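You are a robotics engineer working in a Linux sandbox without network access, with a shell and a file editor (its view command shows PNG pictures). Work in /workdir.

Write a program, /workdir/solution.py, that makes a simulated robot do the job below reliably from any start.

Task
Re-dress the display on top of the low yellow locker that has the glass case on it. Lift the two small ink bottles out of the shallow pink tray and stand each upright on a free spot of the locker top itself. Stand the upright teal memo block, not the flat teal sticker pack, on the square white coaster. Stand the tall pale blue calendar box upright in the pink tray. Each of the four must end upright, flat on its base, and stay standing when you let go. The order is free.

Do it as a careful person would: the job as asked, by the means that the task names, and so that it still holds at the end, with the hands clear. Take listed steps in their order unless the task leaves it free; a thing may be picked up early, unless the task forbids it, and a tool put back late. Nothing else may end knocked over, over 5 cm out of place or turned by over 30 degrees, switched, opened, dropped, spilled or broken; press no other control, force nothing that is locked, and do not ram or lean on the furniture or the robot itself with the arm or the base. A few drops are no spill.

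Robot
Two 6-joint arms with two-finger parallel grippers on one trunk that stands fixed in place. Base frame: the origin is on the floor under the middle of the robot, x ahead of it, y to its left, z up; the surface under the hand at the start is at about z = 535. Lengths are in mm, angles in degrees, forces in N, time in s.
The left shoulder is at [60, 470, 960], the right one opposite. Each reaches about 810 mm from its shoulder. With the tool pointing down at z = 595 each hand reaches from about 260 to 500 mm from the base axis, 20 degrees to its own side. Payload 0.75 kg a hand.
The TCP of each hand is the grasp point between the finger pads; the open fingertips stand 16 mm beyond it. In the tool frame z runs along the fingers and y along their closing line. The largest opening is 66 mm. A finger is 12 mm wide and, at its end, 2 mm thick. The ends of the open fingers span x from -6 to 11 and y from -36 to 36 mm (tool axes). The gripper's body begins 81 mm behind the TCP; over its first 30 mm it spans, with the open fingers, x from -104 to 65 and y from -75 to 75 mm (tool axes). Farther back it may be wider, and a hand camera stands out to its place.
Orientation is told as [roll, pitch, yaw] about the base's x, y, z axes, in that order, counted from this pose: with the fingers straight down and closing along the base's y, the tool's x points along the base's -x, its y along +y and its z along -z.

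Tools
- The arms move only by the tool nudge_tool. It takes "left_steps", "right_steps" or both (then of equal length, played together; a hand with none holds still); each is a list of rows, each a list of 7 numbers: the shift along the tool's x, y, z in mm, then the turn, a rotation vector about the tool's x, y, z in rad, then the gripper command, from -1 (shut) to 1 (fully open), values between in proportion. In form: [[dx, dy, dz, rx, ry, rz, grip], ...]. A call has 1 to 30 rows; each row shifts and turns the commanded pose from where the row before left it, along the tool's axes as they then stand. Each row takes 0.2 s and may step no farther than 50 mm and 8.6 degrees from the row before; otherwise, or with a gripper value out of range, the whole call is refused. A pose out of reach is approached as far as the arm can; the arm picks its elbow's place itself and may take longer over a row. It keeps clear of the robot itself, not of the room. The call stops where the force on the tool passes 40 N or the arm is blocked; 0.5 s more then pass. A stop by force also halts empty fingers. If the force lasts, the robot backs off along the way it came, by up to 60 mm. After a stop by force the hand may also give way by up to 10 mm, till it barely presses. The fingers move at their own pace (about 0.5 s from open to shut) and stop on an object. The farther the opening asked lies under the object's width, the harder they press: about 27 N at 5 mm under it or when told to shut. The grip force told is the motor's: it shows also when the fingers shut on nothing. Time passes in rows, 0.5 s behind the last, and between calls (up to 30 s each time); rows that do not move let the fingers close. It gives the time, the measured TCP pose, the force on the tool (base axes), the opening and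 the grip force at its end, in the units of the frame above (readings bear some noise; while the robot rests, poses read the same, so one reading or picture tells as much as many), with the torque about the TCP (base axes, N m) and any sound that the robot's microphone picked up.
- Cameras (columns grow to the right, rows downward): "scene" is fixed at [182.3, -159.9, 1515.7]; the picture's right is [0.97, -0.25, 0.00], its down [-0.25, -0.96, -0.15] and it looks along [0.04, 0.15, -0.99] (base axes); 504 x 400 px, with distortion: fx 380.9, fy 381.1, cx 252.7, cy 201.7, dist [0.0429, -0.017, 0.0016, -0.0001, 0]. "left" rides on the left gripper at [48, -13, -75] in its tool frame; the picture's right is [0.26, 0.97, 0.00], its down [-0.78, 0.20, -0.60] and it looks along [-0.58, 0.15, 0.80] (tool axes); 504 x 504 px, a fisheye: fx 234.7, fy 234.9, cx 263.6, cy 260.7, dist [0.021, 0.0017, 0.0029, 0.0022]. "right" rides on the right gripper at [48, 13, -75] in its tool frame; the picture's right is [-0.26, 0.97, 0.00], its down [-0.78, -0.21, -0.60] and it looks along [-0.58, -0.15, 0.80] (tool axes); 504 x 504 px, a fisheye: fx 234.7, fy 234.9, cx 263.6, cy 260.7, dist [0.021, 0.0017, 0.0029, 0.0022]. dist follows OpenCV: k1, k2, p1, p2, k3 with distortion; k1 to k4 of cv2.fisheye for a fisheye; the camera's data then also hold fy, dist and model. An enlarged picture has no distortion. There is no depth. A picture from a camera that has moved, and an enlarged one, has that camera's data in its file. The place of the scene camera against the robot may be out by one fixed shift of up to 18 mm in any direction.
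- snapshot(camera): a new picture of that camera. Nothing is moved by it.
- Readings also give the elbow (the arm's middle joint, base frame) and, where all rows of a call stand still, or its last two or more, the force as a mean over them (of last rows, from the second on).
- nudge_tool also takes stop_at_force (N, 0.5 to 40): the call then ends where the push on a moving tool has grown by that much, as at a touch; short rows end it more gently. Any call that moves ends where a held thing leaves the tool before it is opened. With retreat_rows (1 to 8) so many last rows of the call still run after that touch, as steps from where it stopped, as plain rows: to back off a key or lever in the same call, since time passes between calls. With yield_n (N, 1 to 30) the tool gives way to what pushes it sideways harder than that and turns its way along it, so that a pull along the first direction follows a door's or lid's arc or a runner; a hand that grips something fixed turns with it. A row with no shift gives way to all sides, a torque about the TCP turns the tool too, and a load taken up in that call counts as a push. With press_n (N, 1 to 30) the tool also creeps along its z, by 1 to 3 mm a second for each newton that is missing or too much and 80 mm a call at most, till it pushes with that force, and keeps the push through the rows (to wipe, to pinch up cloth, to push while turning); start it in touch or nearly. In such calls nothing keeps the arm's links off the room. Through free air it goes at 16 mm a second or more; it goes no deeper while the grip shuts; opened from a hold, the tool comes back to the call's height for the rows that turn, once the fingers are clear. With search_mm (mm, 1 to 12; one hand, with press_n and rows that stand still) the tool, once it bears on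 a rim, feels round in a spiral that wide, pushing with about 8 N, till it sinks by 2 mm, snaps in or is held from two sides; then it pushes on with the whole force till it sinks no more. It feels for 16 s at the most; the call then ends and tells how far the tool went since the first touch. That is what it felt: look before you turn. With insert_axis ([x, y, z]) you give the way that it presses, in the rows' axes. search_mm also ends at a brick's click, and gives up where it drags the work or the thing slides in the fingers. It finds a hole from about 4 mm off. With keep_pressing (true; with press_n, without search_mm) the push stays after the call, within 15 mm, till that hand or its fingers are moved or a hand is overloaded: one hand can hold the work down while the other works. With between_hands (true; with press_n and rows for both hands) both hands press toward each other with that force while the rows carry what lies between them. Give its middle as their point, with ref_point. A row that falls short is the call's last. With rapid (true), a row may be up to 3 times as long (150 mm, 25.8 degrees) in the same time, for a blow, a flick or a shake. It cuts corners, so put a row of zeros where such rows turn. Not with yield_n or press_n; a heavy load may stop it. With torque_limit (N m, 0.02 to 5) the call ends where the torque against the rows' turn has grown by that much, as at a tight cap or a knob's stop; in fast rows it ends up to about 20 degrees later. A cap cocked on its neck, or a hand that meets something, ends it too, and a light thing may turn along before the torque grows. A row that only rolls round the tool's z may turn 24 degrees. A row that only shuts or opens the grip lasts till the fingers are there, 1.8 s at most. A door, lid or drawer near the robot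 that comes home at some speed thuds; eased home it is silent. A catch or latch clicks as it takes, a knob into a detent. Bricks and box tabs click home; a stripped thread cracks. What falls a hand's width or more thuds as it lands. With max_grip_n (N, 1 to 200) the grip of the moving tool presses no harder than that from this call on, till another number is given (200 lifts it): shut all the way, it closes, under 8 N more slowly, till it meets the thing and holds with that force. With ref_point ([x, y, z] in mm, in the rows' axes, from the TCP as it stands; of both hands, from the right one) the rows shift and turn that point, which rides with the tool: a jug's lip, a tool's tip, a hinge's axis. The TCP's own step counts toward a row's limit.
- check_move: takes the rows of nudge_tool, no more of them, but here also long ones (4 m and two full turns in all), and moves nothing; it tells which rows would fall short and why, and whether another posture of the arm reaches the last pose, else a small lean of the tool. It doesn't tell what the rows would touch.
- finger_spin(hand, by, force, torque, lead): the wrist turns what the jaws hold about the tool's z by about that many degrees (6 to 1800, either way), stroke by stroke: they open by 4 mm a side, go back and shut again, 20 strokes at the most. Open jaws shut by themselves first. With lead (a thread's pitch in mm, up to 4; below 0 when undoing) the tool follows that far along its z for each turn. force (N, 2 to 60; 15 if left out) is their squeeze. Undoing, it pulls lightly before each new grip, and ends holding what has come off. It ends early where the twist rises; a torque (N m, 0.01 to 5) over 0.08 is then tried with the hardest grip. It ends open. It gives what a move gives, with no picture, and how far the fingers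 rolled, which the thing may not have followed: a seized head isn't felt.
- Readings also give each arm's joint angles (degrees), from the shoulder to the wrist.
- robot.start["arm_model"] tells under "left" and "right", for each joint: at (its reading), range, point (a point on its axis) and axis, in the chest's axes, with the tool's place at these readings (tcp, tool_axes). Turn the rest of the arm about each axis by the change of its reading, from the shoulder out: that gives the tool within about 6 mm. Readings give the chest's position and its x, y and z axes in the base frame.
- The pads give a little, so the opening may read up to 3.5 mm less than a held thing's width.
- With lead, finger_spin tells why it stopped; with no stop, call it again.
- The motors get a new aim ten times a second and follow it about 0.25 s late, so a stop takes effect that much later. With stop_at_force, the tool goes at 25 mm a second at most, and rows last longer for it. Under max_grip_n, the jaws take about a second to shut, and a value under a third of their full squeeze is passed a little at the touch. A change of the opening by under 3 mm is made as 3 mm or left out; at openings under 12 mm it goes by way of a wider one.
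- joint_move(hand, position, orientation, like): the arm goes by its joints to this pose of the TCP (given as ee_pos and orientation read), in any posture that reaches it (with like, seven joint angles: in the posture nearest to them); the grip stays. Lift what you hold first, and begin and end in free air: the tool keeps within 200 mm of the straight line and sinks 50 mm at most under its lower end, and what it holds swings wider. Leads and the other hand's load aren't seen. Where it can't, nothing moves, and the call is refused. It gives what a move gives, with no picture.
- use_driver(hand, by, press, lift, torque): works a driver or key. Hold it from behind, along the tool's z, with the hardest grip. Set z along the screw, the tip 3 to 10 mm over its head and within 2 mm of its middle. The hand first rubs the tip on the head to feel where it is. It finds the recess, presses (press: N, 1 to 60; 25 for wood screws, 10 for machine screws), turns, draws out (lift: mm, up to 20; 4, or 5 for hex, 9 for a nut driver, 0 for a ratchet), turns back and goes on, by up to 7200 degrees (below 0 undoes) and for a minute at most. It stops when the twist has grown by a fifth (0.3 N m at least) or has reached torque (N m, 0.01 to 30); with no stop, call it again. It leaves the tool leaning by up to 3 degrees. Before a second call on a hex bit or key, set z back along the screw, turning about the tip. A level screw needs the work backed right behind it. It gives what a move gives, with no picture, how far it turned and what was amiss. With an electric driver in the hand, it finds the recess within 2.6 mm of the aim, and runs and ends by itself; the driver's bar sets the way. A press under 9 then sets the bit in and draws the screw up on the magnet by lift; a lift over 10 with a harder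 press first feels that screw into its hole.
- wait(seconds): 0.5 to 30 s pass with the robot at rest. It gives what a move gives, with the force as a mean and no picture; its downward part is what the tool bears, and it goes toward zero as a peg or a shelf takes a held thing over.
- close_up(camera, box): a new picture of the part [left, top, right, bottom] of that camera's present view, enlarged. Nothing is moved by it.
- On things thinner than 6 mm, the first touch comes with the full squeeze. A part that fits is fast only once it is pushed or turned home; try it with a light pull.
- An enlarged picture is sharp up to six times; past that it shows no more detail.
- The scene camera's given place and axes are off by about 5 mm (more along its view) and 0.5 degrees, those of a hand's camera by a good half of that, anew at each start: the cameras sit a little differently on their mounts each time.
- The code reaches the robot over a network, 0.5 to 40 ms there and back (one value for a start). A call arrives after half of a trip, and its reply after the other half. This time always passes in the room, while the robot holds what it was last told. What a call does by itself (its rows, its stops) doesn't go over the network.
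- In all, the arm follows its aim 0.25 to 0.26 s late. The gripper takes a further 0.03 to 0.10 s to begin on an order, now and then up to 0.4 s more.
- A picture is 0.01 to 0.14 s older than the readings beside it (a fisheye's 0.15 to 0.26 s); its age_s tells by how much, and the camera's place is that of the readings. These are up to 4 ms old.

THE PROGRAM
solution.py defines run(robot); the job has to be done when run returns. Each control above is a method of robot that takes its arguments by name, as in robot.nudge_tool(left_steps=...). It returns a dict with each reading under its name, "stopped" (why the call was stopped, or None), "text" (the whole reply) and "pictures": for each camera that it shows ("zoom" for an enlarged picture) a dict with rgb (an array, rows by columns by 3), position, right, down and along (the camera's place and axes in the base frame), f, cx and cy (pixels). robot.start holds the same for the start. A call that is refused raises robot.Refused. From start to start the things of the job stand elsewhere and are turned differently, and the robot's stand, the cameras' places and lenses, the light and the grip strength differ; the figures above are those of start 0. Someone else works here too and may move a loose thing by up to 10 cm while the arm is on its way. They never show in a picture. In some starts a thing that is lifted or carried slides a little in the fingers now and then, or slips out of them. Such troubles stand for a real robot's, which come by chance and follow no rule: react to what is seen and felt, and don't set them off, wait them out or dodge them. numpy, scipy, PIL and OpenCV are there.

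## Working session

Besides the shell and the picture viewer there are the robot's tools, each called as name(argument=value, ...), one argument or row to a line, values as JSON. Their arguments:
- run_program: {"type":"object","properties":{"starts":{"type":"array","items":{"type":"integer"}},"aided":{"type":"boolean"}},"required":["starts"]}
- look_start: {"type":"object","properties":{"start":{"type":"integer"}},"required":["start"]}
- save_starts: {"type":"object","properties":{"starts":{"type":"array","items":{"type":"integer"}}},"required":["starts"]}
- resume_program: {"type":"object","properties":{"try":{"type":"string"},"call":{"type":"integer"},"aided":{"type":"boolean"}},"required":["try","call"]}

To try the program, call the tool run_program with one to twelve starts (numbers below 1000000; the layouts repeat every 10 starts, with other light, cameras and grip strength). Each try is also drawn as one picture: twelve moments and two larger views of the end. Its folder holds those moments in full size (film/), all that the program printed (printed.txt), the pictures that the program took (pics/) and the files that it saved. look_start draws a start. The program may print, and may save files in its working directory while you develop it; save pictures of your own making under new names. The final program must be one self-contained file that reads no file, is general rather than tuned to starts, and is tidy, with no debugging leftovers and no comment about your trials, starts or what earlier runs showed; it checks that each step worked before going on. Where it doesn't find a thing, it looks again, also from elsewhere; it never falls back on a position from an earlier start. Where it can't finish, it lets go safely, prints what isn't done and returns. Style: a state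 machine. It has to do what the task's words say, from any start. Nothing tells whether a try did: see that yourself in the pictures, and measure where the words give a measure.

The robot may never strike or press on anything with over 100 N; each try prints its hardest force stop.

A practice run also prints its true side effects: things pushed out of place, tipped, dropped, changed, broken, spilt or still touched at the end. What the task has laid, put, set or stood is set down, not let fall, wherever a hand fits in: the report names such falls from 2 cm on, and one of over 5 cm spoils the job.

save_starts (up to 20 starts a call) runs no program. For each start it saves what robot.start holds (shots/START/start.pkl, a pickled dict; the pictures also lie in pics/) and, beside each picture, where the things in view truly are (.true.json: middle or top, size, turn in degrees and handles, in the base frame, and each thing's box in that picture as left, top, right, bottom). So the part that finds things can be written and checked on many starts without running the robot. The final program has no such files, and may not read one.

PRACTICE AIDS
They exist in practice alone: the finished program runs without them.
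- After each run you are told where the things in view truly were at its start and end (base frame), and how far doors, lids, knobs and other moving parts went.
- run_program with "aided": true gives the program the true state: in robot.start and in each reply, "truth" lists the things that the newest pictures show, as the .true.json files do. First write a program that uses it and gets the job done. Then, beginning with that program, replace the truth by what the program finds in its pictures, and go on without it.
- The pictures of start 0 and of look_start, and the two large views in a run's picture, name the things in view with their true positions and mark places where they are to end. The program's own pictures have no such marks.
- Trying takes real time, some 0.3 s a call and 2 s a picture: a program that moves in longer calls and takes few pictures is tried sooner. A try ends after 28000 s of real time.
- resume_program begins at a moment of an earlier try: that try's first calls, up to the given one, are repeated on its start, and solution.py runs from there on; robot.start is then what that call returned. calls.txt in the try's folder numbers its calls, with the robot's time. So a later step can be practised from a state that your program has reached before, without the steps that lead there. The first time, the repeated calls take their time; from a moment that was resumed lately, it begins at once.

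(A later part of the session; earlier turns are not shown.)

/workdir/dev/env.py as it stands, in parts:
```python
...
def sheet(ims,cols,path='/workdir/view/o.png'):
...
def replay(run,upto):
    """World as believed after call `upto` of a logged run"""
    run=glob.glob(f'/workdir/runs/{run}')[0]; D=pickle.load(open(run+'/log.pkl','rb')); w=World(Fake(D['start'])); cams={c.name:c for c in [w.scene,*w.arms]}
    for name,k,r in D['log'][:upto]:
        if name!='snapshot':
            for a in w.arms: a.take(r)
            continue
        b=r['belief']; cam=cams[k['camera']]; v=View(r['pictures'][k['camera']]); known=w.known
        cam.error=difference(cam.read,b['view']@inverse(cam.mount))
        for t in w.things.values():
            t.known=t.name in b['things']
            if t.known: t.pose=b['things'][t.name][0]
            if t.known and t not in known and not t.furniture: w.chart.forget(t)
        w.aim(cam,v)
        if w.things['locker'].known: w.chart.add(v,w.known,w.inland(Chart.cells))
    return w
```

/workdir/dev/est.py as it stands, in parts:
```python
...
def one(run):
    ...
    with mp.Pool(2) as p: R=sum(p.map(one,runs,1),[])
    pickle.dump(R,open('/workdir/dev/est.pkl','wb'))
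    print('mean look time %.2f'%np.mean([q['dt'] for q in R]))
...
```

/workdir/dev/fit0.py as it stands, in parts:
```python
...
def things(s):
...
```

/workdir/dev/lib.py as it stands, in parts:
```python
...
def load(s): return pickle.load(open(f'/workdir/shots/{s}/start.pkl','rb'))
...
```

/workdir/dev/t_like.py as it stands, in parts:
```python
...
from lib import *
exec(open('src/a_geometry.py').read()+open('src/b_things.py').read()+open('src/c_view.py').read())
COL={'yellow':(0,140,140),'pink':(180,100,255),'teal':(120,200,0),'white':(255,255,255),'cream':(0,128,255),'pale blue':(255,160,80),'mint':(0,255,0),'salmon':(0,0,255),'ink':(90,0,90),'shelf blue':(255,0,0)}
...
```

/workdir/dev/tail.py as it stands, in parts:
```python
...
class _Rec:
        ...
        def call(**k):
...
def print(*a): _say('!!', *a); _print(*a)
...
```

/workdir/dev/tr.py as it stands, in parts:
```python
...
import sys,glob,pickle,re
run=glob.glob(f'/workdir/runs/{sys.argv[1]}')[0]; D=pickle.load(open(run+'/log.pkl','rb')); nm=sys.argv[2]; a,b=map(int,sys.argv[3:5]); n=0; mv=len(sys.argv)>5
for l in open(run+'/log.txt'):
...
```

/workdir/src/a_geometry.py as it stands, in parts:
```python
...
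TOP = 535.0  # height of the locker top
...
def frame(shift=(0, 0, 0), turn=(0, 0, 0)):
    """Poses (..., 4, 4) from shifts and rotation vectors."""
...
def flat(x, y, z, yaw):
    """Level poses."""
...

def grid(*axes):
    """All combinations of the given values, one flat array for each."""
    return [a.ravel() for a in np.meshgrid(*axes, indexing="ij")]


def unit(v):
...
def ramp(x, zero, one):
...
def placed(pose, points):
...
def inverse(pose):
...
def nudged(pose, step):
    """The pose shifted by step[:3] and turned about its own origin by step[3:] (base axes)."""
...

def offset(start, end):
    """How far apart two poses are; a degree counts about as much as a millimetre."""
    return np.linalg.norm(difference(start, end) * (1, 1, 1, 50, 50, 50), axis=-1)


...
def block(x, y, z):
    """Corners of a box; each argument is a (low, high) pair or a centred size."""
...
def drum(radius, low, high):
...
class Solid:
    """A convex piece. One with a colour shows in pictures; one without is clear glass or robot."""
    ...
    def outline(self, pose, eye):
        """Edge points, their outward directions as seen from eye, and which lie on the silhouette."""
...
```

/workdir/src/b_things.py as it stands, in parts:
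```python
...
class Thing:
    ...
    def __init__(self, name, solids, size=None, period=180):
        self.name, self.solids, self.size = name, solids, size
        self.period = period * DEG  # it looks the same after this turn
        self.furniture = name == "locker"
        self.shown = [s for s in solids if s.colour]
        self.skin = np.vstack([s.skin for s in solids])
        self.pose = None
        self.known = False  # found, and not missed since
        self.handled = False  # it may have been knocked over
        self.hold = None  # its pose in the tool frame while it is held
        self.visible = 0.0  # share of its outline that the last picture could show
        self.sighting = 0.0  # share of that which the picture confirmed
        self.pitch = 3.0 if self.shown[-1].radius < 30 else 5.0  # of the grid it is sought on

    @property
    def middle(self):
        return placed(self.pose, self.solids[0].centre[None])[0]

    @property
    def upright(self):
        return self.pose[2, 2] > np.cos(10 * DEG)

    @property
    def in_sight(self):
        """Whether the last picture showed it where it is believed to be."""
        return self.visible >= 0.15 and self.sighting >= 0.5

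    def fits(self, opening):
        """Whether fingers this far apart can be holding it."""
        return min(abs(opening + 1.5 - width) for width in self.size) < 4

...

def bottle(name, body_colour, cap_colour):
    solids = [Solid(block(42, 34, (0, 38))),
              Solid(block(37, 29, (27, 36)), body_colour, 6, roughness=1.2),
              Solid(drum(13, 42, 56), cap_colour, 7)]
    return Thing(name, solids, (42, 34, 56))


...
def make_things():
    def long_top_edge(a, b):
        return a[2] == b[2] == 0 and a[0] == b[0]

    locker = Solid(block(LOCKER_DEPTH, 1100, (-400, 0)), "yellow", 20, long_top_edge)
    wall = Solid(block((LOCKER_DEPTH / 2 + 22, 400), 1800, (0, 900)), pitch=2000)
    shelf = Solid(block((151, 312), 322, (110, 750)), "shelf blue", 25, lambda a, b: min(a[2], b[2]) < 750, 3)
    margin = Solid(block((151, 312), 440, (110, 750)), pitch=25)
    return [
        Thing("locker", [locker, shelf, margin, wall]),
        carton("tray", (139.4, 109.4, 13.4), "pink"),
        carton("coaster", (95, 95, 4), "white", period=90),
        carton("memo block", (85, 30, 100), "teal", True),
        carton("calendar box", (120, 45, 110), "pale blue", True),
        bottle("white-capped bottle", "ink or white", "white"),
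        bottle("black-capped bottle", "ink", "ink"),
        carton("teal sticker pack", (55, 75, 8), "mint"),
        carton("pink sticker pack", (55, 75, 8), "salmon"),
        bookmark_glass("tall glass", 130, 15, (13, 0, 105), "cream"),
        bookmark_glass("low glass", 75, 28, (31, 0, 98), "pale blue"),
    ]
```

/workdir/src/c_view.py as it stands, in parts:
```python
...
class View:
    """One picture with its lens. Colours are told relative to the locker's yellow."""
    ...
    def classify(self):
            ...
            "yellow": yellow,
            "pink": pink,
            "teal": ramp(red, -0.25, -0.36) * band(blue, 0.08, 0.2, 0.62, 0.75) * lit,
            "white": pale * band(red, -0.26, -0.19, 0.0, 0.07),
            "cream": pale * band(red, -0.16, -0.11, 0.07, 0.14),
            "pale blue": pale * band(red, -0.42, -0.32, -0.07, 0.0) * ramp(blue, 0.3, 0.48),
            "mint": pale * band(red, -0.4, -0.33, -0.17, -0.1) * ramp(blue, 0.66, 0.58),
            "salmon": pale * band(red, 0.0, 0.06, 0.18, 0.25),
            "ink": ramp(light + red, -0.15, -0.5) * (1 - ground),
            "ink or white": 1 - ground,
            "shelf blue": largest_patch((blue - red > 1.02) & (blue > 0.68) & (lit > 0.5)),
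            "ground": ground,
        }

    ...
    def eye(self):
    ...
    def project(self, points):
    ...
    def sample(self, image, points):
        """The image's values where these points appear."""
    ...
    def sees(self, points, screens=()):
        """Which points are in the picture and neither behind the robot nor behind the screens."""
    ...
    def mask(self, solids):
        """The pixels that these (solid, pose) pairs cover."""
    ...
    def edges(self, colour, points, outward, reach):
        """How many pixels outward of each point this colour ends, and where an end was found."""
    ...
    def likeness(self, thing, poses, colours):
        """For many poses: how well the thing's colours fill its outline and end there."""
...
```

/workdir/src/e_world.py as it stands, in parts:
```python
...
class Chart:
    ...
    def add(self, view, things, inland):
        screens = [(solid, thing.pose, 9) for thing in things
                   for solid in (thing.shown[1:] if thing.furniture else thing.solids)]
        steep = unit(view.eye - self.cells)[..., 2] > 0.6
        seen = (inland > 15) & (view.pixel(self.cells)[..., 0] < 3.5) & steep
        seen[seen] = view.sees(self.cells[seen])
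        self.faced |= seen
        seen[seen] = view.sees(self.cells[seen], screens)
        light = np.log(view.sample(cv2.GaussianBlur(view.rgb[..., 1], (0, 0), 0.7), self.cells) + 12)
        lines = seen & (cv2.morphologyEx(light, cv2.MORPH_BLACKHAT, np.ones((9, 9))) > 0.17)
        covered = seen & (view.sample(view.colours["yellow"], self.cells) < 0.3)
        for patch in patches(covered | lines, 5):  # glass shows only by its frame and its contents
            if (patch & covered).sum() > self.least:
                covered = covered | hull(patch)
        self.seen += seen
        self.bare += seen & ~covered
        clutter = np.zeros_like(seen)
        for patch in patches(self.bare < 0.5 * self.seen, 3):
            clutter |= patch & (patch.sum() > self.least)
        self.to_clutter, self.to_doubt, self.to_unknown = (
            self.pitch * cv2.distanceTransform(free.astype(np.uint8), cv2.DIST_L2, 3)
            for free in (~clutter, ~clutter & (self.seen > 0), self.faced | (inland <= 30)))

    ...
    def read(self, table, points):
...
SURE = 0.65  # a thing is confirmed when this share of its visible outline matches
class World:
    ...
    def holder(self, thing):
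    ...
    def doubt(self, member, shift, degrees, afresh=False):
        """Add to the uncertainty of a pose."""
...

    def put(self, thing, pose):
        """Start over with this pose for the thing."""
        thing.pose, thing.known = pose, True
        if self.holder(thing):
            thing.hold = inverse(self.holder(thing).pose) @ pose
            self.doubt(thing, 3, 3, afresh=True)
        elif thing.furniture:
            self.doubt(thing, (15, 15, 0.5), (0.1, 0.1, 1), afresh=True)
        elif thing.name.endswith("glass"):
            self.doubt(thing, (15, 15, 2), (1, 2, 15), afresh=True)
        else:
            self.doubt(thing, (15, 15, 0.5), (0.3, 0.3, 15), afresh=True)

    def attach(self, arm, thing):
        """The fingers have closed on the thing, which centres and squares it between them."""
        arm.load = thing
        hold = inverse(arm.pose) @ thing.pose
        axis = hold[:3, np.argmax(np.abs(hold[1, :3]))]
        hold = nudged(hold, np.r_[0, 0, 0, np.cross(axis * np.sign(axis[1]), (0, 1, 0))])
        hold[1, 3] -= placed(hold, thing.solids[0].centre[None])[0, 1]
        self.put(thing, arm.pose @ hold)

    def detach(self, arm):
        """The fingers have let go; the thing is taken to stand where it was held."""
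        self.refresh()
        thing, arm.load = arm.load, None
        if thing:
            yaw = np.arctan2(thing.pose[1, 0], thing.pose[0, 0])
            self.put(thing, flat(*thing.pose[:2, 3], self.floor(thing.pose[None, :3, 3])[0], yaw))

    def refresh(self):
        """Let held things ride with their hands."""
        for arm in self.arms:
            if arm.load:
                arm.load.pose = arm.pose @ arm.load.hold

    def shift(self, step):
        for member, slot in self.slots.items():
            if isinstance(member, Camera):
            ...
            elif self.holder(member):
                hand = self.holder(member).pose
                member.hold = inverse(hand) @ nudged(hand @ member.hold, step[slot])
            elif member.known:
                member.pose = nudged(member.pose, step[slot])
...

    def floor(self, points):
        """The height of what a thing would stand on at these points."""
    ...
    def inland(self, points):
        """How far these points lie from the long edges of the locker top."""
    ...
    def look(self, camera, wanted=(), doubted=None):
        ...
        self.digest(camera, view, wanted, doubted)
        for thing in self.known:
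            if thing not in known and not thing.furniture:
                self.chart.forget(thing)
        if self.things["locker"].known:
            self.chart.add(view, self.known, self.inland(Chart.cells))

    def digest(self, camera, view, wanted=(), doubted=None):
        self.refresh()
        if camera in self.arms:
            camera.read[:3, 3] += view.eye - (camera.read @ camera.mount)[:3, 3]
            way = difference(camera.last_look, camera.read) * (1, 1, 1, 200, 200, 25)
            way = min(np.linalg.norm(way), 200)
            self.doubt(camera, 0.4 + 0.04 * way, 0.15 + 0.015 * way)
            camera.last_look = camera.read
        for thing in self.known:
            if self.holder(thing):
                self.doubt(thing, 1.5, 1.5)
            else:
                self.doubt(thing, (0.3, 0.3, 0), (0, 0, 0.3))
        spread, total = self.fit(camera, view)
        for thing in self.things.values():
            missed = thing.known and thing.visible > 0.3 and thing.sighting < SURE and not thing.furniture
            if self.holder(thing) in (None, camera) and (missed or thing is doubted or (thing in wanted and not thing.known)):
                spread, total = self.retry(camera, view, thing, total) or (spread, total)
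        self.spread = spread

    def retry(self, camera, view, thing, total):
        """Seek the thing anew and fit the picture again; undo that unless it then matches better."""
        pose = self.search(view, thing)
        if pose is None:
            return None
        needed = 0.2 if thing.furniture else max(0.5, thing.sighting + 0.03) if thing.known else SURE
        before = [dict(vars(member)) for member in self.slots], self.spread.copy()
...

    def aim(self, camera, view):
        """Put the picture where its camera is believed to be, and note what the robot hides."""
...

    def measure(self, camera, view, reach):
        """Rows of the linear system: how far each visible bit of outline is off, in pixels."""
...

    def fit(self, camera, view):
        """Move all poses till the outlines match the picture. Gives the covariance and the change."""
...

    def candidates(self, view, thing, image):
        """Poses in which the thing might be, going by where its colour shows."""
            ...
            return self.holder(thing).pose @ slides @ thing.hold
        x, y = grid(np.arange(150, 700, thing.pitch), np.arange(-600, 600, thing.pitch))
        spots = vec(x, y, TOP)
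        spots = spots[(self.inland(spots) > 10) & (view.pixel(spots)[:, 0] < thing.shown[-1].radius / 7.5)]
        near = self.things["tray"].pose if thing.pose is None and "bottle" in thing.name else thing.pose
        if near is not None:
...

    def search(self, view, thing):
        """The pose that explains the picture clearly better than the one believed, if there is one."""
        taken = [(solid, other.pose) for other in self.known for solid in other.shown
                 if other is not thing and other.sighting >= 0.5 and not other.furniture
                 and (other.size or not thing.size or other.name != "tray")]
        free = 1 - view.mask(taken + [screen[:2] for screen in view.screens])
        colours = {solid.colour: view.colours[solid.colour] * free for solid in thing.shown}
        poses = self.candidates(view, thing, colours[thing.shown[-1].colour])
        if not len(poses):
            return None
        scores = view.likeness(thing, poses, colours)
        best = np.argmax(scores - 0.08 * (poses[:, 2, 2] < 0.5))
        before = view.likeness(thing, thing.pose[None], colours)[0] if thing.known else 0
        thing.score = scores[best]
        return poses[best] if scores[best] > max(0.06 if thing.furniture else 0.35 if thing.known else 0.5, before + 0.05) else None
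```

View /workdir/view/o.png

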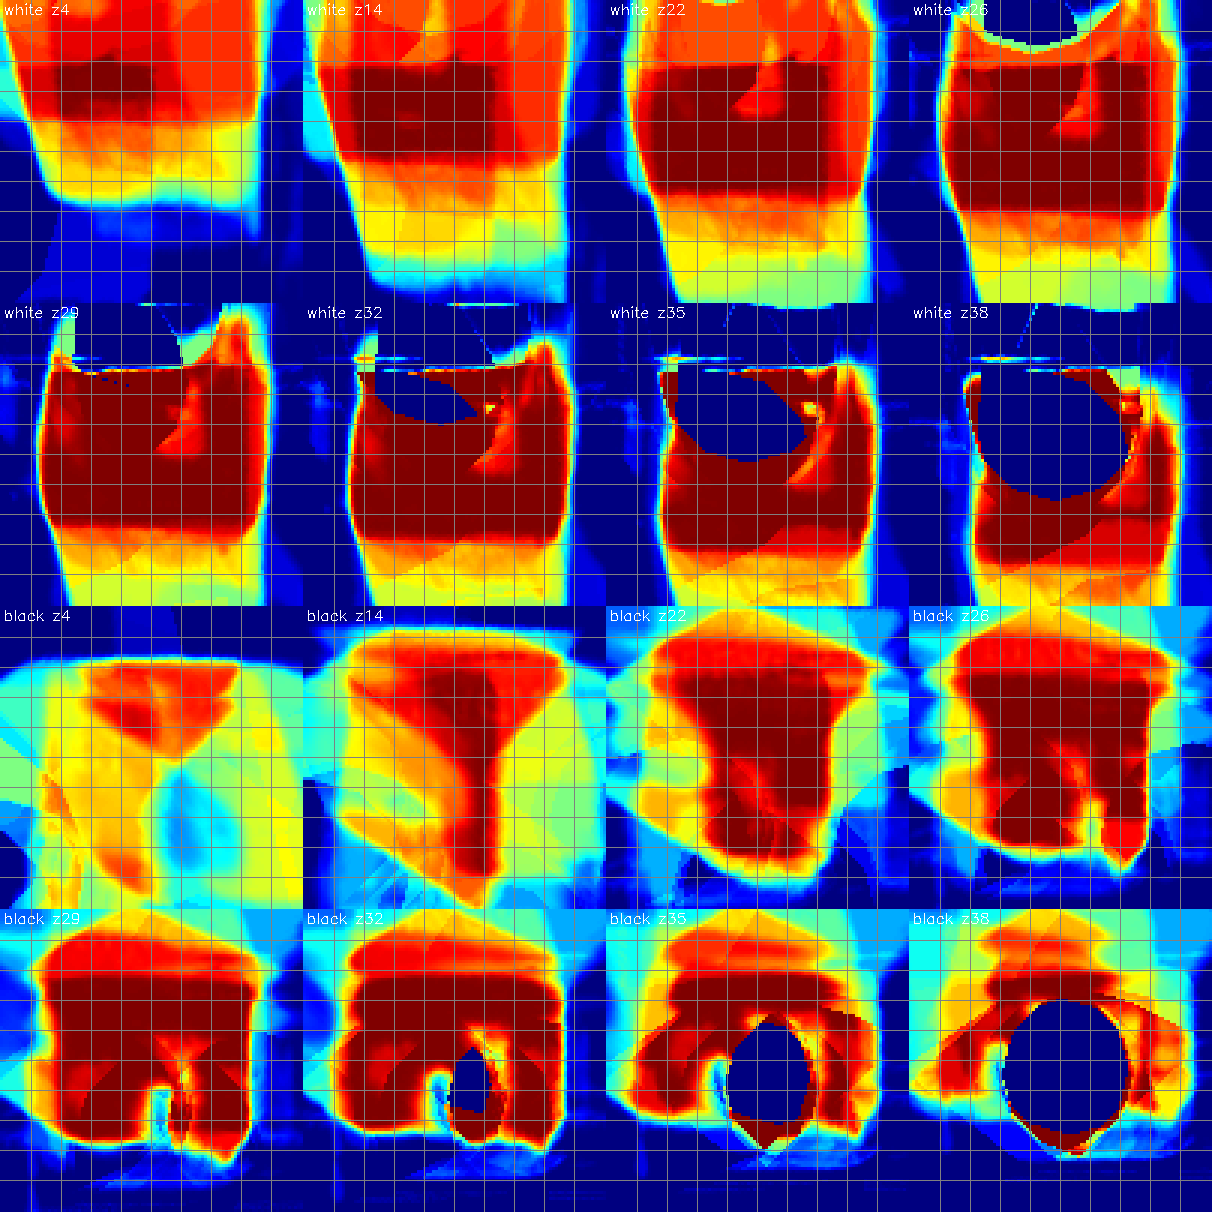

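```bash
cd /workdir && cat > dev/v.py <<'EOF'
exec(open('/workdir/dev/env.py').read())
S=pickle.load(open('/workdir/dev/bset.pkl','rb'))
T={t.name:t for t in make_things()}; cache={}
def sol(c):
    k=c.tobytes()
    if k not in cache: cache[k]=Solid(c,pitch=400)
    return cache[k]
R={}
for s in S:
    v=View(s['pic']); v.pose=s['view']; v.screens=[(sol(c),p,g) for c,p,g in s['screens']]
    oth=[(x,p[0],2.5) for n,p in s['others'].items() if n!=s['name'] for x in T[n].shown]
    P=placed(s['bel'],np.array([[0,0,56.],[5,0,56],[-5,0,56],[0,5,56],[0,-5,56]]))
    if not v.sees(P,oth).all() or s['sight']<.3: continue
    log=np.log(cv2.GaussianBlur(v.rgb,(0,0),.7)+6); light,red,blue=log[...,1],log[...,0]-log[...,1],log[...,2]-log[...,1]
    top=(blue<-.35)&(np.abs(red-.07)<.2)&(light>np.log(50)); top&=light>=np.percentile(light[top],40)
    ty=[np.median(c[top]) for c in(light,red,blue)]
    R.setdefault((s['name'][:5],s['cam']=='scene'),[]).append([np.median(v.sample(c,P))-t for c,t in zip((light,red,blue),ty)]+[np.median(v.sample(v.colours[c],P)) for c in('white','ink','ground')])
np.set_printoptions(precision=2)
for k,a in R.items(): print(k,len(a)); print(np.percentile(a,[0,2,10,50,90,98,100],axis=0).T)
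EOF
python3 dev/v.py
```

```text
('black', False) 234
[[-1.82 -1.71 -1.5  -1.12 -0.43 -0.26 -0.16]
 [-0.28 -0.25 -0.09 -0.05 -0.03 -0.    0.07]
 [ 0.37  0.39  0.43  0.48  0.63  0.71  0.73]
 [ 0.    0.    0.    0.    1.    1.    1.  ]
 [ 0.34  0.63  1.    1.    1.    1.    1.  ]
 [ 0.    0.    0.    0.    0.    0.    0.  ]]
('white', False) 185
[[-2.   -0.6  -0.14  0.18  0.37  0.45  0.46]
 [-0.08 -0.07 -0.06 -0.04 -0.03 -0.01  0.13]
 [ 0.34  0.35  0.39  0.44  0.49  0.54  0.56]
 [ 0.    0.99  1.    1.    1.    1.    1.  ]
 [ 0.    0.    0.    0.    0.11  1.    1.  ]
 [ 0.    0.    0.    0.    0.    0.    0.  ]]
('black', True) 26
[[-1.24 -1.22 -1.19 -0.94 -0.8  -0.78 -0.78]
 [-0.09 -0.08 -0.06 -0.05 -0.04 -0.04 -0.04]
 [ 0.38  0.38  0.39  0.49  0.52  0.52  0.53]
 [ 0.    0.    0.    0.21  0.68  0.72  0.73]
 [ 1.    1.    1.    1.    1.    1.    1.  ]
 [ 0.    0.    0.    0.    0.    0.    0.  ]]
('white', True) 30
[[ 0.14  0.14  0.24  0.31  0.34  0.37  0.37]
 [-0.06 -0.06 -0.05 -0.04 -0.03 -0.03 -0.02]
 [ 0.35  0.35  0.35  0.45  0.46  0.57  0.57]
 [ 1.    1.    1.    1.    1.    1.    1.  ]
 [ 0.    0.    0.    0.    0.    0.    0.  ]
 [ 0.    0.    0.    0.    0.    0.    0.  ]]
```

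```bash
cd /workdir && python3 - <<'EOF'
import re
def sub(path, a, b, cnt=1):
    s=open(path).read(); assert a in s, (path,a); open(path,'w').write(s.replace(a,b,cnt))
B='src/b_things.py'; C='src/c_view.py'; W='src/e_world.py'
sub(B,'''        self.pitch = 3.0 if self.shown[-1].radius < 30 else 5.0  # of the grid it is sought on
''','''        self.small = self.shown[-1].radius < 30
''')
sub(B,'''    def fits(self, opening):''','''    @property
    def evidence(self):
        """How strongly the last picture spoke for its pose (or against it, below zero)."""
        return self.visible * (self.sighting - 0.5)

    def fits(self, opening):''')
sub(B,'''def bottle(name, body_colour, cap_colour):
    solids = [Solid(block(42, 34, (0, 38))),
              Solid(block(37, 29, (27, 36)), body_colour, 6, roughness=1.2),
              Solid(drum(13, 42, 56), cap_colour, 7)]''','''def bottle(name, cap_colour):
    """Of a bottle, only the ink's surface and the cap look the same from every side."""
    solids = [Solid(block(42, 34, (0, 38))),
              Solid(block(35.5, 27.5, (29, 32)), "not ground", 5, roughness=0.8),
              Solid(drum(13, 42, 56), cap_colour, 7)]''')
sub(B,'''bottle("white-capped bottle", "ink or white", "white")''','''bottle("white-capped bottle", "white")''')
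sub(B,'''bottle("black-capped bottle", "ink", "ink")''','''bottle("black-capped bottle", "dark")''')
sub(C,'''            "ink": ramp(light + red, -0.15, -0.5) * (1 - ground),
            "ink or white": 1 - ground,
''','''            "dark": ramp(light + red, 0.0, -0.3) * (1 - ground),
            "not ground": 1 - ground,
''')
sub(W,'''        self.to_clutter, self.to_doubt, self.to_unknown = (
            self.pitch * cv2.distanceTransform(free.astype(np.uint8), cv2.DIST_L2, 3)
''','''        self.to_clutter, self.to_doubt, self.to_unknown = (
            self.pitch * cv2.distanceTransform(free.astype(np.uint8), cv2.DIST_L2, 3).clip(0, 250)
''')
s=open(W).read()
a=s.index('    def put(self'); b=s.index('    def refresh(self')
s=s[:a]+'''    def put(self, thing, pose):
        """Start over with this pose for the thing."""
        thing.pose, thing.known = pose, True
        if self.holder(thing):
            thing.hold = inverse(self.holder(thing).pose) @ pose
            self.doubt(thing, (2, 3, 2), (1, 1 if thing.small else 3, 1), afresh=True)
        elif thing.furniture:
            self.doubt(thing, (15, 15, 0.5), (0.1, 0.1, 1), afresh=True)
        elif thing.name.endswith("glass"):
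            self.doubt(thing, (15, 15, 2), (1, 2, 15), afresh=True)
        elif thing.handled and not thing.small:
            self.doubt(thing, (15, 15, 2), (2, 2, 15), afresh=True)
        else:
            self.doubt(thing, (15, 15, 0.5), (0.3, 0.3, 15), afresh=True)

    def attach(self, arm, thing):
        """The fingers have closed on the thing, which centres and squares it between them."""
        arm.load = thing
        hold = inverse(arm.pose) @ thing.pose
        across = np.argmax(np.abs(hold[1, :3]))
        if across < 2 and np.argmin(np.abs(np.subtract(thing.size[:2], arm.opening + 1))) != across:
            hold, across = hold @ flat(0, 0, 0, np.pi / 2), 1 - across
        axis = hold[:3, across] * np.sign(hold[1, across])
        hold = nudged(hold, np.r_[0, 0, 0, unit(np.cross(axis, (0, 1, 0))) * np.arccos(min(axis[1], 1))])
        hold[1, 3] -= placed(hold, thing.solids[0].centre[None])[0, 1]
        self.put(thing, arm.pose @ hold)

    def detach(self, arm):
        """The fingers have let go; the thing is taken to stand where it was held."""
        self.refresh()
        thing, arm.load = arm.load, None
        if thing:
            self.put(thing, flat(*thing.pose[:2, 3], self.floor(thing.pose[None, :3, 3])[0], heading(thing.pose)))

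'''+s[b:]
s=s.replace('''                hand = self.holder(member).pose
                member.hold = inverse(hand) @ nudged(hand @ member.hold, step[slot])
''','''                member.hold = frame(step[slot][:3], step[slot][3:]) @ member.hold
''')
a=s.index('        for thing in self.known:\n            if self.holder(thing):\n                self.doubt(thing, 1.5'); b=s.index('    def aim(self')
s=s[:a]+'''        for thing in self.known:
            if self.holder(thing):  # between the flat pads it can only slide and pitch
                self.doubt(thing, (1, 0, 1), (0, 0.3 if thing.small else 1.5, 0))
            else:
                self.doubt(thing, (0.3, 0.3, 0), (0, 0, 0.3))
        spread, total = self.fit(camera, view)
        for thing in self.things.values():
            missed = thing.visible > 0.3 and thing.sighting < SURE and not thing.furniture
            if self.holder(thing) in (None, camera) and (
                    missed or thing is doubted if thing.known else thing in wanted or thing is doubted):
                spread, total = self.retry(camera, view, thing, total) or (spread, total)
        self.spread = spread

    def retry(self, camera, view, thing, total):
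        """Seek the thing anew and fit the picture again; undo that unless it then matches better."""
        pose = self.search(view, thing)
        if pose is None:
            return None
        needed = max(0, thing.evidence) + 0.08 + 0.1 * (pose[2, 2] < 0.5)
        before = [dict(vars(member)) for member in self.slots], self.spread.copy()
        self.shift(-total)
        self.put(thing, pose)
        result = self.fit(camera, view)
        if thing.sighting >= 0.2 if thing.furniture else thing.sighting >= SURE and thing.evidence >= needed:
            return result
        for member, state in zip(self.slots, before[0]):
            vars(member).update(state)
        self.spread = before[1]
        self.aim(camera, view)
        return None

'''+s[b:]
a=s.index('    def measure(self'); b=s.index('    def fit(self')
s=s[:a]+'''    def blends(self, view, solid, points, outward):
        """Where the solid's colour goes on beyond its outline, and something behind may explain that."""
        margin = 3 * outward * view.pixel(points)
        blends = np.minimum(*(view.sample(view.colours[solid.colour], points + m) for m in (margin, -margin))) > 0.5
        if blends.any() and self.things["locker"].known:
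            rays = (points + margin - view.eye)[blends]
            behind = view.eye + rays * (TOP + 1 - view.eye[2]) / np.minimum(rays[:, 2:], -1)
            screens = [(other, thing.pose, 0) for thing in self.known if thing.name != "tray"
                       for other in thing.solids if other is not solid]
            blends[blends] = ~(view.sees(behind, screens) & (self.inland(behind) > 5)
                               & (self.chart.read(self.chart.to_clutter, behind) > 40))
        return blends

    def clear_outline(self, view, thing, solid):
        """The points of the solid's outline that can show, their outward directions, and its full length."""
        points, outward, rim = solid.outline(thing.pose, view.eye)
        whole = rim.sum()
        screens = [(other, owner.pose, 0.5 if owner is thing else 1.5)
                   for owner in self.known for other in owner.shown if other is not solid]
        rim[rim] = view.sees(points[rim] + (0, 0, 2.5), screens)
        if rim.any() and not thing.furniture:
            rim[rim] = ~self.blends(view, solid, points[rim], outward[rim])
        return points[rim], outward[rim], whole

    def measure(self, camera, view, reach):
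        """Rows of the linear system: how far each visible bit of outline is off, in pixels."""
        self.aim(camera, view)
        rows, gaps, noise = [np.zeros((0, len(self.spread)))], [[]], [[]]
        for thing in self.known:
            whole = shown = matched = 0
            for solid in thing.shown if self.holder(thing) in (None, camera) else ():
                points, outward, length = self.clear_outline(view, thing, solid)
                whole += length
                if not len(points):
                    continue
                gap, found = view.edges(solid.colour, points, outward, reach)
                pixel = view.pixel(points)
                row = np.zeros((len(points), len(self.spread)))
                by_camera = leverage(camera.pose, points, outward) / pixel
                if self.holder(thing):
                    row[:, self.slots[thing]] = by_camera @ np.kron(np.eye(2), camera.pose[:3, :3])
                else:
                    row[:, self.slots[thing]] = leverage(thing.pose, points, outward) / pixel
                    row[:, self.slots[camera]] = -by_camera
                sigma = np.hypot(0.5, solid.roughness / pixel[:, 0])
                shown += len(points)
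                matched += (found & (np.abs(gap) < 2 * sigma + 0.3)).sum()
                rows.append(row[found])
                gaps.append(gap[found])
                noise.append(sigma[found])
            thing.visible, thing.sighting = shown / max(whole, 1), matched / max(shown, 1)
        return np.vstack(rows), np.concatenate(gaps), np.concatenate(noise)

'''+s[b:]
s=s.replace('''        x, y = grid(np.arange(150, 700, thing.pitch), np.arange(-600, 600, thing.pitch))
''','''        pitch = 3 if thing.small else 5
        x, y = grid(np.arange(150, 700, pitch), np.arange(-600, 600, pitch))
''')
s=s.replace('''thing.pose is None and "bottle" in thing.name else''','''thing.pose is None and thing.small else''')
a=s.index('    def search(self')
s=s[:a]+'''    def search(self, view, thing):
        """The pose that explains the picture clearly better than the one believed, if there is one."""
        taken = [(solid, other.pose) for other in self.known for solid in other.shown
                 if other is not thing and other.evidence > -0.1 and not other.furniture
                 and not (thing.size and other.name == "tray")]
        free = 1 - view.mask(taken + [screen[:2] for screen in view.screens])
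        colours = {solid.colour: view.colours[solid.colour] * free for solid in thing.shown}
        poses = self.candidates(view, thing, colours[thing.shown[-1].colour])
        if not len(poses):
            return None
        scores = view.likeness(thing, poses, colours)
        best = np.argmax(scores - 0.1 * (poses[:, 2, 2] < 0.5))
        before = view.likeness(thing, thing.pose[None], colours)[0] if thing.known else 0
        least = 0.06 if thing.furniture else 0.35 if thing.known else 0.5
        return poses[best] if scores[best] > max(least, before + 0.05) else None
'''
open(W,'w').write(s)
sub('src/a_geometry.py','''def grid(*axes):''','''def heading(pose):
    return np.arctan2(pose[1, 0], pose[0, 0])


def grid(*axes):''')
sub('src/a_geometry.py','''def offset(start, end):''','''def leverage(pose, points, directions):
    """How far each part of such a step moves these points along these directions."""
    return np.c_[directions, np.cross(points - pose[:3, 3], directions)]


def offset(start, end):''')
EOF
grep -n "small" src/*.py | head -20
time OMP_NUM_THREADS=1 OPENBLAS_NUM_THREADS=1 python3 dev/est.py '008*' '010*' -v
```

```text
src/b_things.py:19:        self.small = self.shown[-1].radius < 30
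src/d_arm.py:33:    """A camera on a carrier whose pose is read with a small error."""
src/e_world.py:11:    least = 60  # cells; a smaller patch is shade or noise
src/e_world.py:99:            self.doubt(thing, (2, 3, 2), (1, 1 if thing.small else 3, 1), afresh=True)
src/e_world.py:104:        elif thing.handled and not thing.small:
src/e_world.py:181:                self.doubt(thing, (1, 0, 1), (0, 0.3 if thing.small else 1.5, 0))
src/e_world.py:299:        pitch = 3 if thing.small else 5
src/e_world.py:303:        near = self.things["tray"].pose if thing.pose is None and thing.small else thing.pose
src/g_job.py:216:        """Line the thing up, then lower it in small steps till the arm no longer follows."""
mean look time 0.67
white free 71 xy [0.6 1.4 3.4] z [0.1 0.1 0.2] yaw [1.2 2.  2.7] tilt [0.  0.1 0.1] sight [60. 77. 91.] vis [52. 64. 77.]
white held 78 xy [1.8 4.3 6.3] z [0.7 2.1 6.6] yaw [ 1.2  5.  11. ] tilt [0.7 1.5 3.4] sight [66. 83. 95.] vis [39. 47. 57.]
black free 66 xy [0.7 1.6 3.1] z [0.1 0.2 0.4] yaw [0.7 1.2 2.7] tilt [0.1 0.1 0.2] sight [56. 71. 88.] vis [34. 42. 59.]
black held 76 xy [ 2.1  5.5 10.2] z [0.6 3.1 6.6] yaw [0.9 2.4 6.2] tilt [0.5 1.3 4.1] sight [56. 81. 90.] vis [20. 35. 43.]
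calen free 70 xy [0.8 2.5 2.9] z [0.2 0.4 2.2] yaw [0.4 0.8 1.1] tilt [0.2 0.6 0.8] sight [ 94.  98. 100.] vis [ 73.  87. 100.]
calen held 74 xy [ 1.3  3.4 16.9] z [ 0.7  1.8 35.7] yaw [0.3 0.9 2.4] tilt [0.5 2.3 5. ] sight [ 24.  86. 100.] vis [37. 50. 60.]
memo free 69 xy [3.  4.5 7.5] z [0.3 0.8 1.3] yaw [0.5 1.  1.3] tilt [0.1 0.4 3.1] sight [ 75.  82. 100.] vis [ 85.  92. 100.]
memo held 75 xy [0.8 3.2 7.1] z [0.5 1.9 6.2] yaw [0.3 0.9 1.5] tilt [0.5 1.1 5.9] sight [ 58.  89. 100.] vis [45. 50. 62.]
24 bad
10s0 #12 approach white e[0 0 0] yaw 0 tilt 0/0 sight 72/75 JUMP
10s0 #155 release white e[3 1 0] yaw 70 tilt 0/0 sight 100/40 JUMP
10s5 #86 carry black* e[-5 -4 -6] yaw -3 tilt 19/20 sight 95/47
10s5 #91 set_down black* e[-4 -4 -7] yaw -3 tilt 20/21 sight 91/52
10s5 #95 set_down black* e[-4 -4 -6] yaw -2 tilt 19/20 sight 91/52
10s5 #99 set_down black* e[-4 -3 -6] yaw -3 tilt 20/20 sight 95/50
10s5 #103 set_down black* e[-5 -3 -5] yaw -3 tilt 19/20 sight 86/52
10s5 #105 set_down black* e[-4 -3 -5] yaw -2 tilt 19/20 sight 86/52
10s5 #111 release black e[0 1 0] yaw -3 tilt 0/0 sight 73/59 JUMP
10s7 #33 lift white* e[-1  1  1] yaw -11 tilt 1/0 sight 95/45
10s7 #43 set_down white* e[-5  2 -7] yaw -9 tilt 8/8 sight 95/45
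10s7 #81 carry black* e[ 8 -7  3] yaw -1 tilt 2/2 sight 86/50
10s7 #86 set_down black* e[ 7 -6  3] yaw -1 tilt 1/2 sight 86/50
10s7 #88 set_down black* e[ 6 -6  4] yaw -0 tilt 0/2 sight 86/50
10s7 #149 approach memo  e[5 5 0] yaw -1 tilt 0/0 sight 90/95
10s7 #153 approach memo  e[5 5 0] yaw -1 tilt 0/0 sight 97/100
10s7 #156 approach memo  e[6 5 0] yaw -1 tilt 0/0 sight 100/100
10s7 #161 lift memo * e[5 5 1] yaw -1 tilt 1/1 sight 100/72
10s9 #146 carry calen* e[-15   6  34] yaw 1 tilt 7/12 sight 24/66
10s9 #148 lift calen* e[-15   5  34] yaw 1 tilt 7/12 sight 27/66
10s9 #150 lift calen* e[-16   6  34] yaw 1 tilt 7/12 sight 24/66
10s9 #152 lift calen* e[-6  9 36] yaw -0 tilt 11/12 sight 67/56
10s9 #157 release calen e[ 1  0 -1] yaw 1 tilt 0/0 sight 98/100 JUMP
10s9 #213 lift memo * e[6 0 2] yaw -2 tilt 7/1 sight 57/47
real	4m12.951s
user	7m18.616s
sys	0m17.736s
```

```bash
cd /workdir && cat > dev/show2.py <<'EOF'
"""show2.py run name call[:colour][@x,y,size] ...  overlays of replayed beliefs (est.pkl)"""
exec(open('/workdir/dev/env.py').read())
run=glob.glob(f'/workdir/runs/{sys.argv[1]}')[0]; D=pickle.load(open(run+'/log.pkl','rb')); T={t.name:t for t in make_things()}; ims=[]
R=[q for q in pickle.load(open('/workdir/dev/est.pkl','rb')) if q['run']==run.split('/')[-1]]
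SZ=int(os.environ.get('SZ',440))
for a in sys.argv[2:]:
    a,_,crop=a.partition('@'); n,_,col=a.partition(':'); name,k,r=D['log'][int(n)-1]
    Q=[q for q in R if q['n']==int(n)]
    v=View(r['pictures'][k['camera']]); v.pose=Q[0]['view']
    x0,y0,sz=map(int,crop.split(',')) if crop else (0,0,504); f=SZ/sz
    src=np.uint8(255*v.colours[col][...,None].repeat(3,2)) if col else np.uint8(255*(v.rgb[:,:,::-1]/255)**.75)
    im=cv2.resize(src[y0:y0+sz,x0:x0+sz],None,fx=f,fy=f,interpolation=cv2.INTER_CUBIC)
    for q in Q:
        for s in T[q['name']].shown:
            P,o,rim=s.outline(q['pose'],v.eye); u,w=v.project(P[rim])
            for p,z in zip(u,w):
                if abs(p)<1e4 and abs(z)<1e4: cv2.circle(im,(int((p-x0+.5)*f),int((z-y0+.5)*f)),1,(0,0,255) if q['s']>=.5 else (255,0,255),-1)
    cv2.putText(im,a,(5,18),0,.55,(0,255,0),1); ims.append(im)
sheet(ims,int(os.environ.get('COLS',3)))
EOF
python3 dev/tr.py 010_start9 calendar 125 160 m | cut -c1-200; python3 dev/show2.py 010_start9 139 146 "146:pale blue" 152 211 213 2>&1 | tail -1
```

```text
#126 move r 13 [ 421.4 -291.3 668.9] err [-3.1 -2.9 -2. -0.3 0.4 0.2] F [ 7.5 3.6 -11.8] w 65.9
#127 look r tra 96/58 coa 94/94 mem 54/82 cal 85/42 whi 72/85 bla 86/54 BEL 533,-142,535 up1.00 TRUE [530, -156, 590] y84 t0 z535
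== choose
pick calendar box 0.4s cost 11.4 right at [ 532.8 -142.4 535. ] tool z [0.1, 0.3, -0.95] q [ 28.6 13.3 59.7 25.6 30. -74. ]
== approach
 route 0.0s [ 418. -294. 744.] [ 519. -192. 744.]
#128 move r 13 [ 519.2 -191.8 743.7] err [0.6 0.6 1.5 0. 0.1 0.5] F [-14.3 -6. 4.1] w 65.9
#129 look r tra 93/64 mem 51/82 cal 100/88 whi 77/85 BEL 532,-143,535 up1.00 TRUE [530, -156, 590] y84 t0 z535
#130 move r 12 [ 526.4 -169.2 670.7] err [ 0.6 -2. -0.3 0.3 -0.2 -0.3] F [-12.1 -6.3 8.2] w 65.9
#131 move r 2 [ 526.4 -169.2 670.7] err [-0.5 0.2 -0.2 -0.2 0.1 -0. ] F [-14.8 -7.4 7.2] w 65.9
#132 look r tra 94/39 mem 56/80 cal 100/90 whi 85/33 BEL 533,-143,535 up1.00 TRUE [530, -156, 590] y84 t0 z535
#133 move r 8 [ 531.4 -155. 625.2] err [ 0.2 -1.1 -0.4 -0.1 0.1 -0.3] F [-13.7 -6.7 9.8] w 65.9
#134 move r 2 [ 531.4 -155. 625.2] err [ 0.6 0.7 -0. 0.3 -0.2 0.2] F [ 1.1 -0.2 2. ] w 65.9
#135 look r tra 100/14 mem 63/55 cal 97/96 BEL 533,-143,535 up1.00 TRUE [530, -156, 590] y84 t0 z535
#136 move r 2 [ 531.5 -154.9 625.2] err [-1.5 -5.3 -4.5 -0.3 0.2 0.1] F [15.6 8.1 -9.6] w 65.9
#137 move r 2 [ 531.5 -154.9 625.2] err [-1.7 1. -1. -0.4 0.3 0.1] F [-2.6 -2.2 -6.8] w 65.9
#138 move r 2 [ 531.5 -154.9 625.2] err [-0.2 -0.8 -1.7 0.2 0. -0.2] F [ 15.7 8.3 -12.4] w 65.9
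#139 look r tra 100/14 mem 63/55 cal 100/96 BEL 533,-143,535 up1.00 TRUE [530, -156, 590] y84 t0 z535
== take
 put calendar box [ 538.9 -143.9 535.5] yaw 83 up 1.00 score 0.50
== lift
#141 move r 5 [ 531.3 -155.6 653. ] err [-2.6 -1.9 -4.9 -0.3 0.7 0.3] F [ 15. 8. -15.9] w 45.2
#142 move r 2 [ 531.3 -155.6 653. ] err [-0.3 0.4 0. -0. -0. -0.3] F [ 16.2 8.1 -13.9] w 45.2
#143 look r tra 83/25 mem 90/25 cal 89/78 hold [ 17. 5.1 87.7 -0.9 -161.7 5.3] BEL 534,-143,565 up1.00 TRUE [530, -156, 619] y84 t0 z564
== carry
 route 0.1s [ 486. -136. 653.] [352. -82. 653.] [352. -82. 652.]
#145 move r 30 [351.6 -82.1 651.8] err [ 7.9 -1.8 6.1 -0. -1.6 0.2] F [-3.5 -7.5 6.6] w 44.9
 put calendar box [380.9 -85.9 576.8] yaw 18 up 0.98 score 0.43
#146 look r tra 86/47 coa 95/52 cal 63/60 whi 83/85 bla 60/71 hold [ 17.2 -0.6 84.8 2.4 -147. 1.5] BEL 384,-90,576 up0.98 TRUE [394, -103, 594] y18 t12 z535
!! carry: the calendar box cannot be brought to the tray in this grasp
== recover
== lift
 put calendar box [381.6 -89. 577. ] yaw 17 up 0.97 score 0.51
#148 look r tra 90/45 coa 95/52 cal 62/64 whi 88/85 bla 60/71 hold [ 18. 0.4 84.1 1.3 -146.8 1.7] BEL 382,-89,576 up0.98 TRUE [394, -102, 594] y18 t12 z535
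== carry
!! carry: the calendar box cannot be brought to the tray in this grasp
== recover
== lift
 put calendar box [372.9 -91.7 566.1] yaw 15 up 0.85 score 0.49
#150 look r tra 90/45 coa 95/52 cal 54/70 whi 83/88 bla 56/71 hold [ 18.6 1.3 83.6 0.3 -146.7 1.7] BEL 382,-88,576 up0.98 TRUE [394, -102, 594] y18 t12 z535
== carry
!! carry: the calendar box cannot be brought to the locker in this grasp
== recover
== lift
 put calendar box [372.6 -91. 566.2] yaw 16 up 0.85 score 0.48
#152 look r tra 90/45 coa 90/52 cal 55/68 whi 83/88 bla 65/69 hold [ 19. 1.8 83.3 -0.5 -146.7 1.7] BEL 381,-87,576 up0.98 TRUE [394, -102, 594] y18 t12 z535
== carry
!! carry: the calendar box cannot be brought to the locker in this grasp
== recover
== put_down
#154 move r 4 [365.1 -85.8 654.9] err [ 1. 1.3 4.6 0.2 -0.2 0.2] F [ -6.5 -10.2 13.8] w 44.9
== release
 put calendar box [380.7 -84.7 535. ] yaw 18 up 1.00 score 0.48
#156 move r 13 [325.8 -89.1 748.7] err [-1.7 -3.3 -3. -0.6 0.3 -0.2] F [ 5.9 10.8 -10.2] w 65.5
#157 look r tra 93/100 coa 100/97 cal 98/100 whi 86/85 bla 89/66 BEL 399,-99,535 up1.00 TRUE [398, -112, 590] y17 t0 z535
== choose
pick calendar box 0.2s cost 0.4 right at [399.5 -99.3 535. ] tool z [0.0, 0.0, -1.0] q [46.4 17.1 65.3 3.5 41.7 27.3]
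== approach
 route 0.0s [324. -93. 750.] [399. -99. 750.]
#158 move r 9 [399.5 -99.3 750. ] err [-0.7 2.6 1.9 0.6 -0.1 0.1] F [-11.9 -11.6 3.9] w 65.5
#159 look r tra 97/79 coa 100/81 cal 100/100 whi 89/90 bla 88/64 BEL 399,-99,535 up1.00 TRUE [398, -112, 590] y17 t0 z535
#160 move r 12 [398.8 -98.9 673.1] err [ 1.4 -0.4 0.1 0. 0.2 -0.6] F [-9.6 -9.9 7.5] w 65.5
KeyError: 'camera'
```

```bash
cd /workdir && python3 dev/show2.py 010_start9 143 146 "146:pale blue" 152 209 213 2>&1 | tail -1;  python3 dev/tr.py 010_start9 memo 205 222 m | cut -c1-200
```

```text
#205 look l tra 80/62 coa 100/100 mem 82/100 cal 33/66 BEL 555,214,535 up1.00 TRUE [552, 197, 585] y29 t0 z535
#206 move l 8 [555.1 213.9 619. ] err [ 2. 1.5 4.6 0. -0.5 -0.4] F [-16. 9.7 9.6] w 65.9
#207 move l 2 [555.1 213.9 619. ] err [-0.6 -1.7 -0.9 -0.2 0.2 0.2] F [-15.1 10.6 9.2] w 65.9
#208 move l 2 [555.1 213.9 619. ] err [ 0.3 1.6 -1.4 0.3 0.1 -0.3] F [10. -6.4 -9.4] w 65.9
#209 look l tra 63/62 coa 100/100 mem 75/100 cal 30/26 BEL 555,214,535 up1.00 TRUE [552, 197, 585] y29 t0 z535
== take
 put memo block [559.1 205.8 536. ] yaw 26 up 0.99 score 0.58
== lift
#211 move l 5 [555.9 216. 646.5] err [-4.6 2.8 -8.4 0.5 0.7 0. ] F [ 14.4 -9.8 -14.9] w 30.4
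#212 move l 3 [555.9 216. 646.5] err [ 0.1 0. 0.7 0.2 0.1 -0. ] F [-1.8 1.7 -9.4] w 30.4
#213 look l tra 90/41 coa 100/39 mem 90/50 cal 28/14 hold [ -25.6 -4.4 78.4 -172.1 2. -27.1] BEL 559,209,566 up1.00 TRUE [555, 194, 615] y28 t1 z565
== carry
 route 0.1s [438. 184. 648.] [371. 81. 648.] [371. 81. 645.]
#214 move l 22 [371.3 80.9 645.4] err [ 5.7 -1.3 6. -0.6 -1.4 0.2] F [-8.3 14.8 8.2] w 29.6
#215 look l coa 100/33 mem 89/47 cal 100/16 hold [ -25.1 -1.3 79.5 -175.4 0.2 -27.2] BEL 374,66,569 up1.00 TRUE [372, 53, 616] y34 t6 z564
== set_down
#216 move l 5 [358.7 101.9 646.3] err [-1.7 7.3 -5.1 0.7 0.6 -0.2] F [ 7.6 -11.4 -14.9] w 29.6
#217 move l 3 [358.7 101.9 638.7] err [ 2.4 -4.1 5.8 -0.3 -0.6 0.1] F [-7.7 13.7 5.6] w 29.6
#218 move l 2 [358.7 101.9 638.7] err [-0.5 0.4 -0.3 -0.2 0. 0.1] F [ 1.9 -5. 2.9] w 29.6
#219 look l coa 100/19 mem 89/47 hold [ -25.6 -0.8 79.5 -175.9 0.3 -27.7] BEL 359,96,554 up1.00 TRUE [361, 81, 602] y35 t2 z551
#220 move l 2 [358.9 102. 638.9] err [-0.9 1.7 0.5 -0.1 0.1 -0.1] F [-9.3 13.9 7. ] w 29.6
#221 move l 2 [358.9 102. 638.9] err [ 0.3 0.1 0. 0.1 -0. 0.1] F [-7.2 12.7 6.1] w 29.6
#222 look l coa 100/16 mem 89/47 hold [ -25.9 -0.5 79.5 -175.9 0.6 -28. ] BEL 361,97,555 up1.00 TRUE [363, 81, 603] y35 t1 z552
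```

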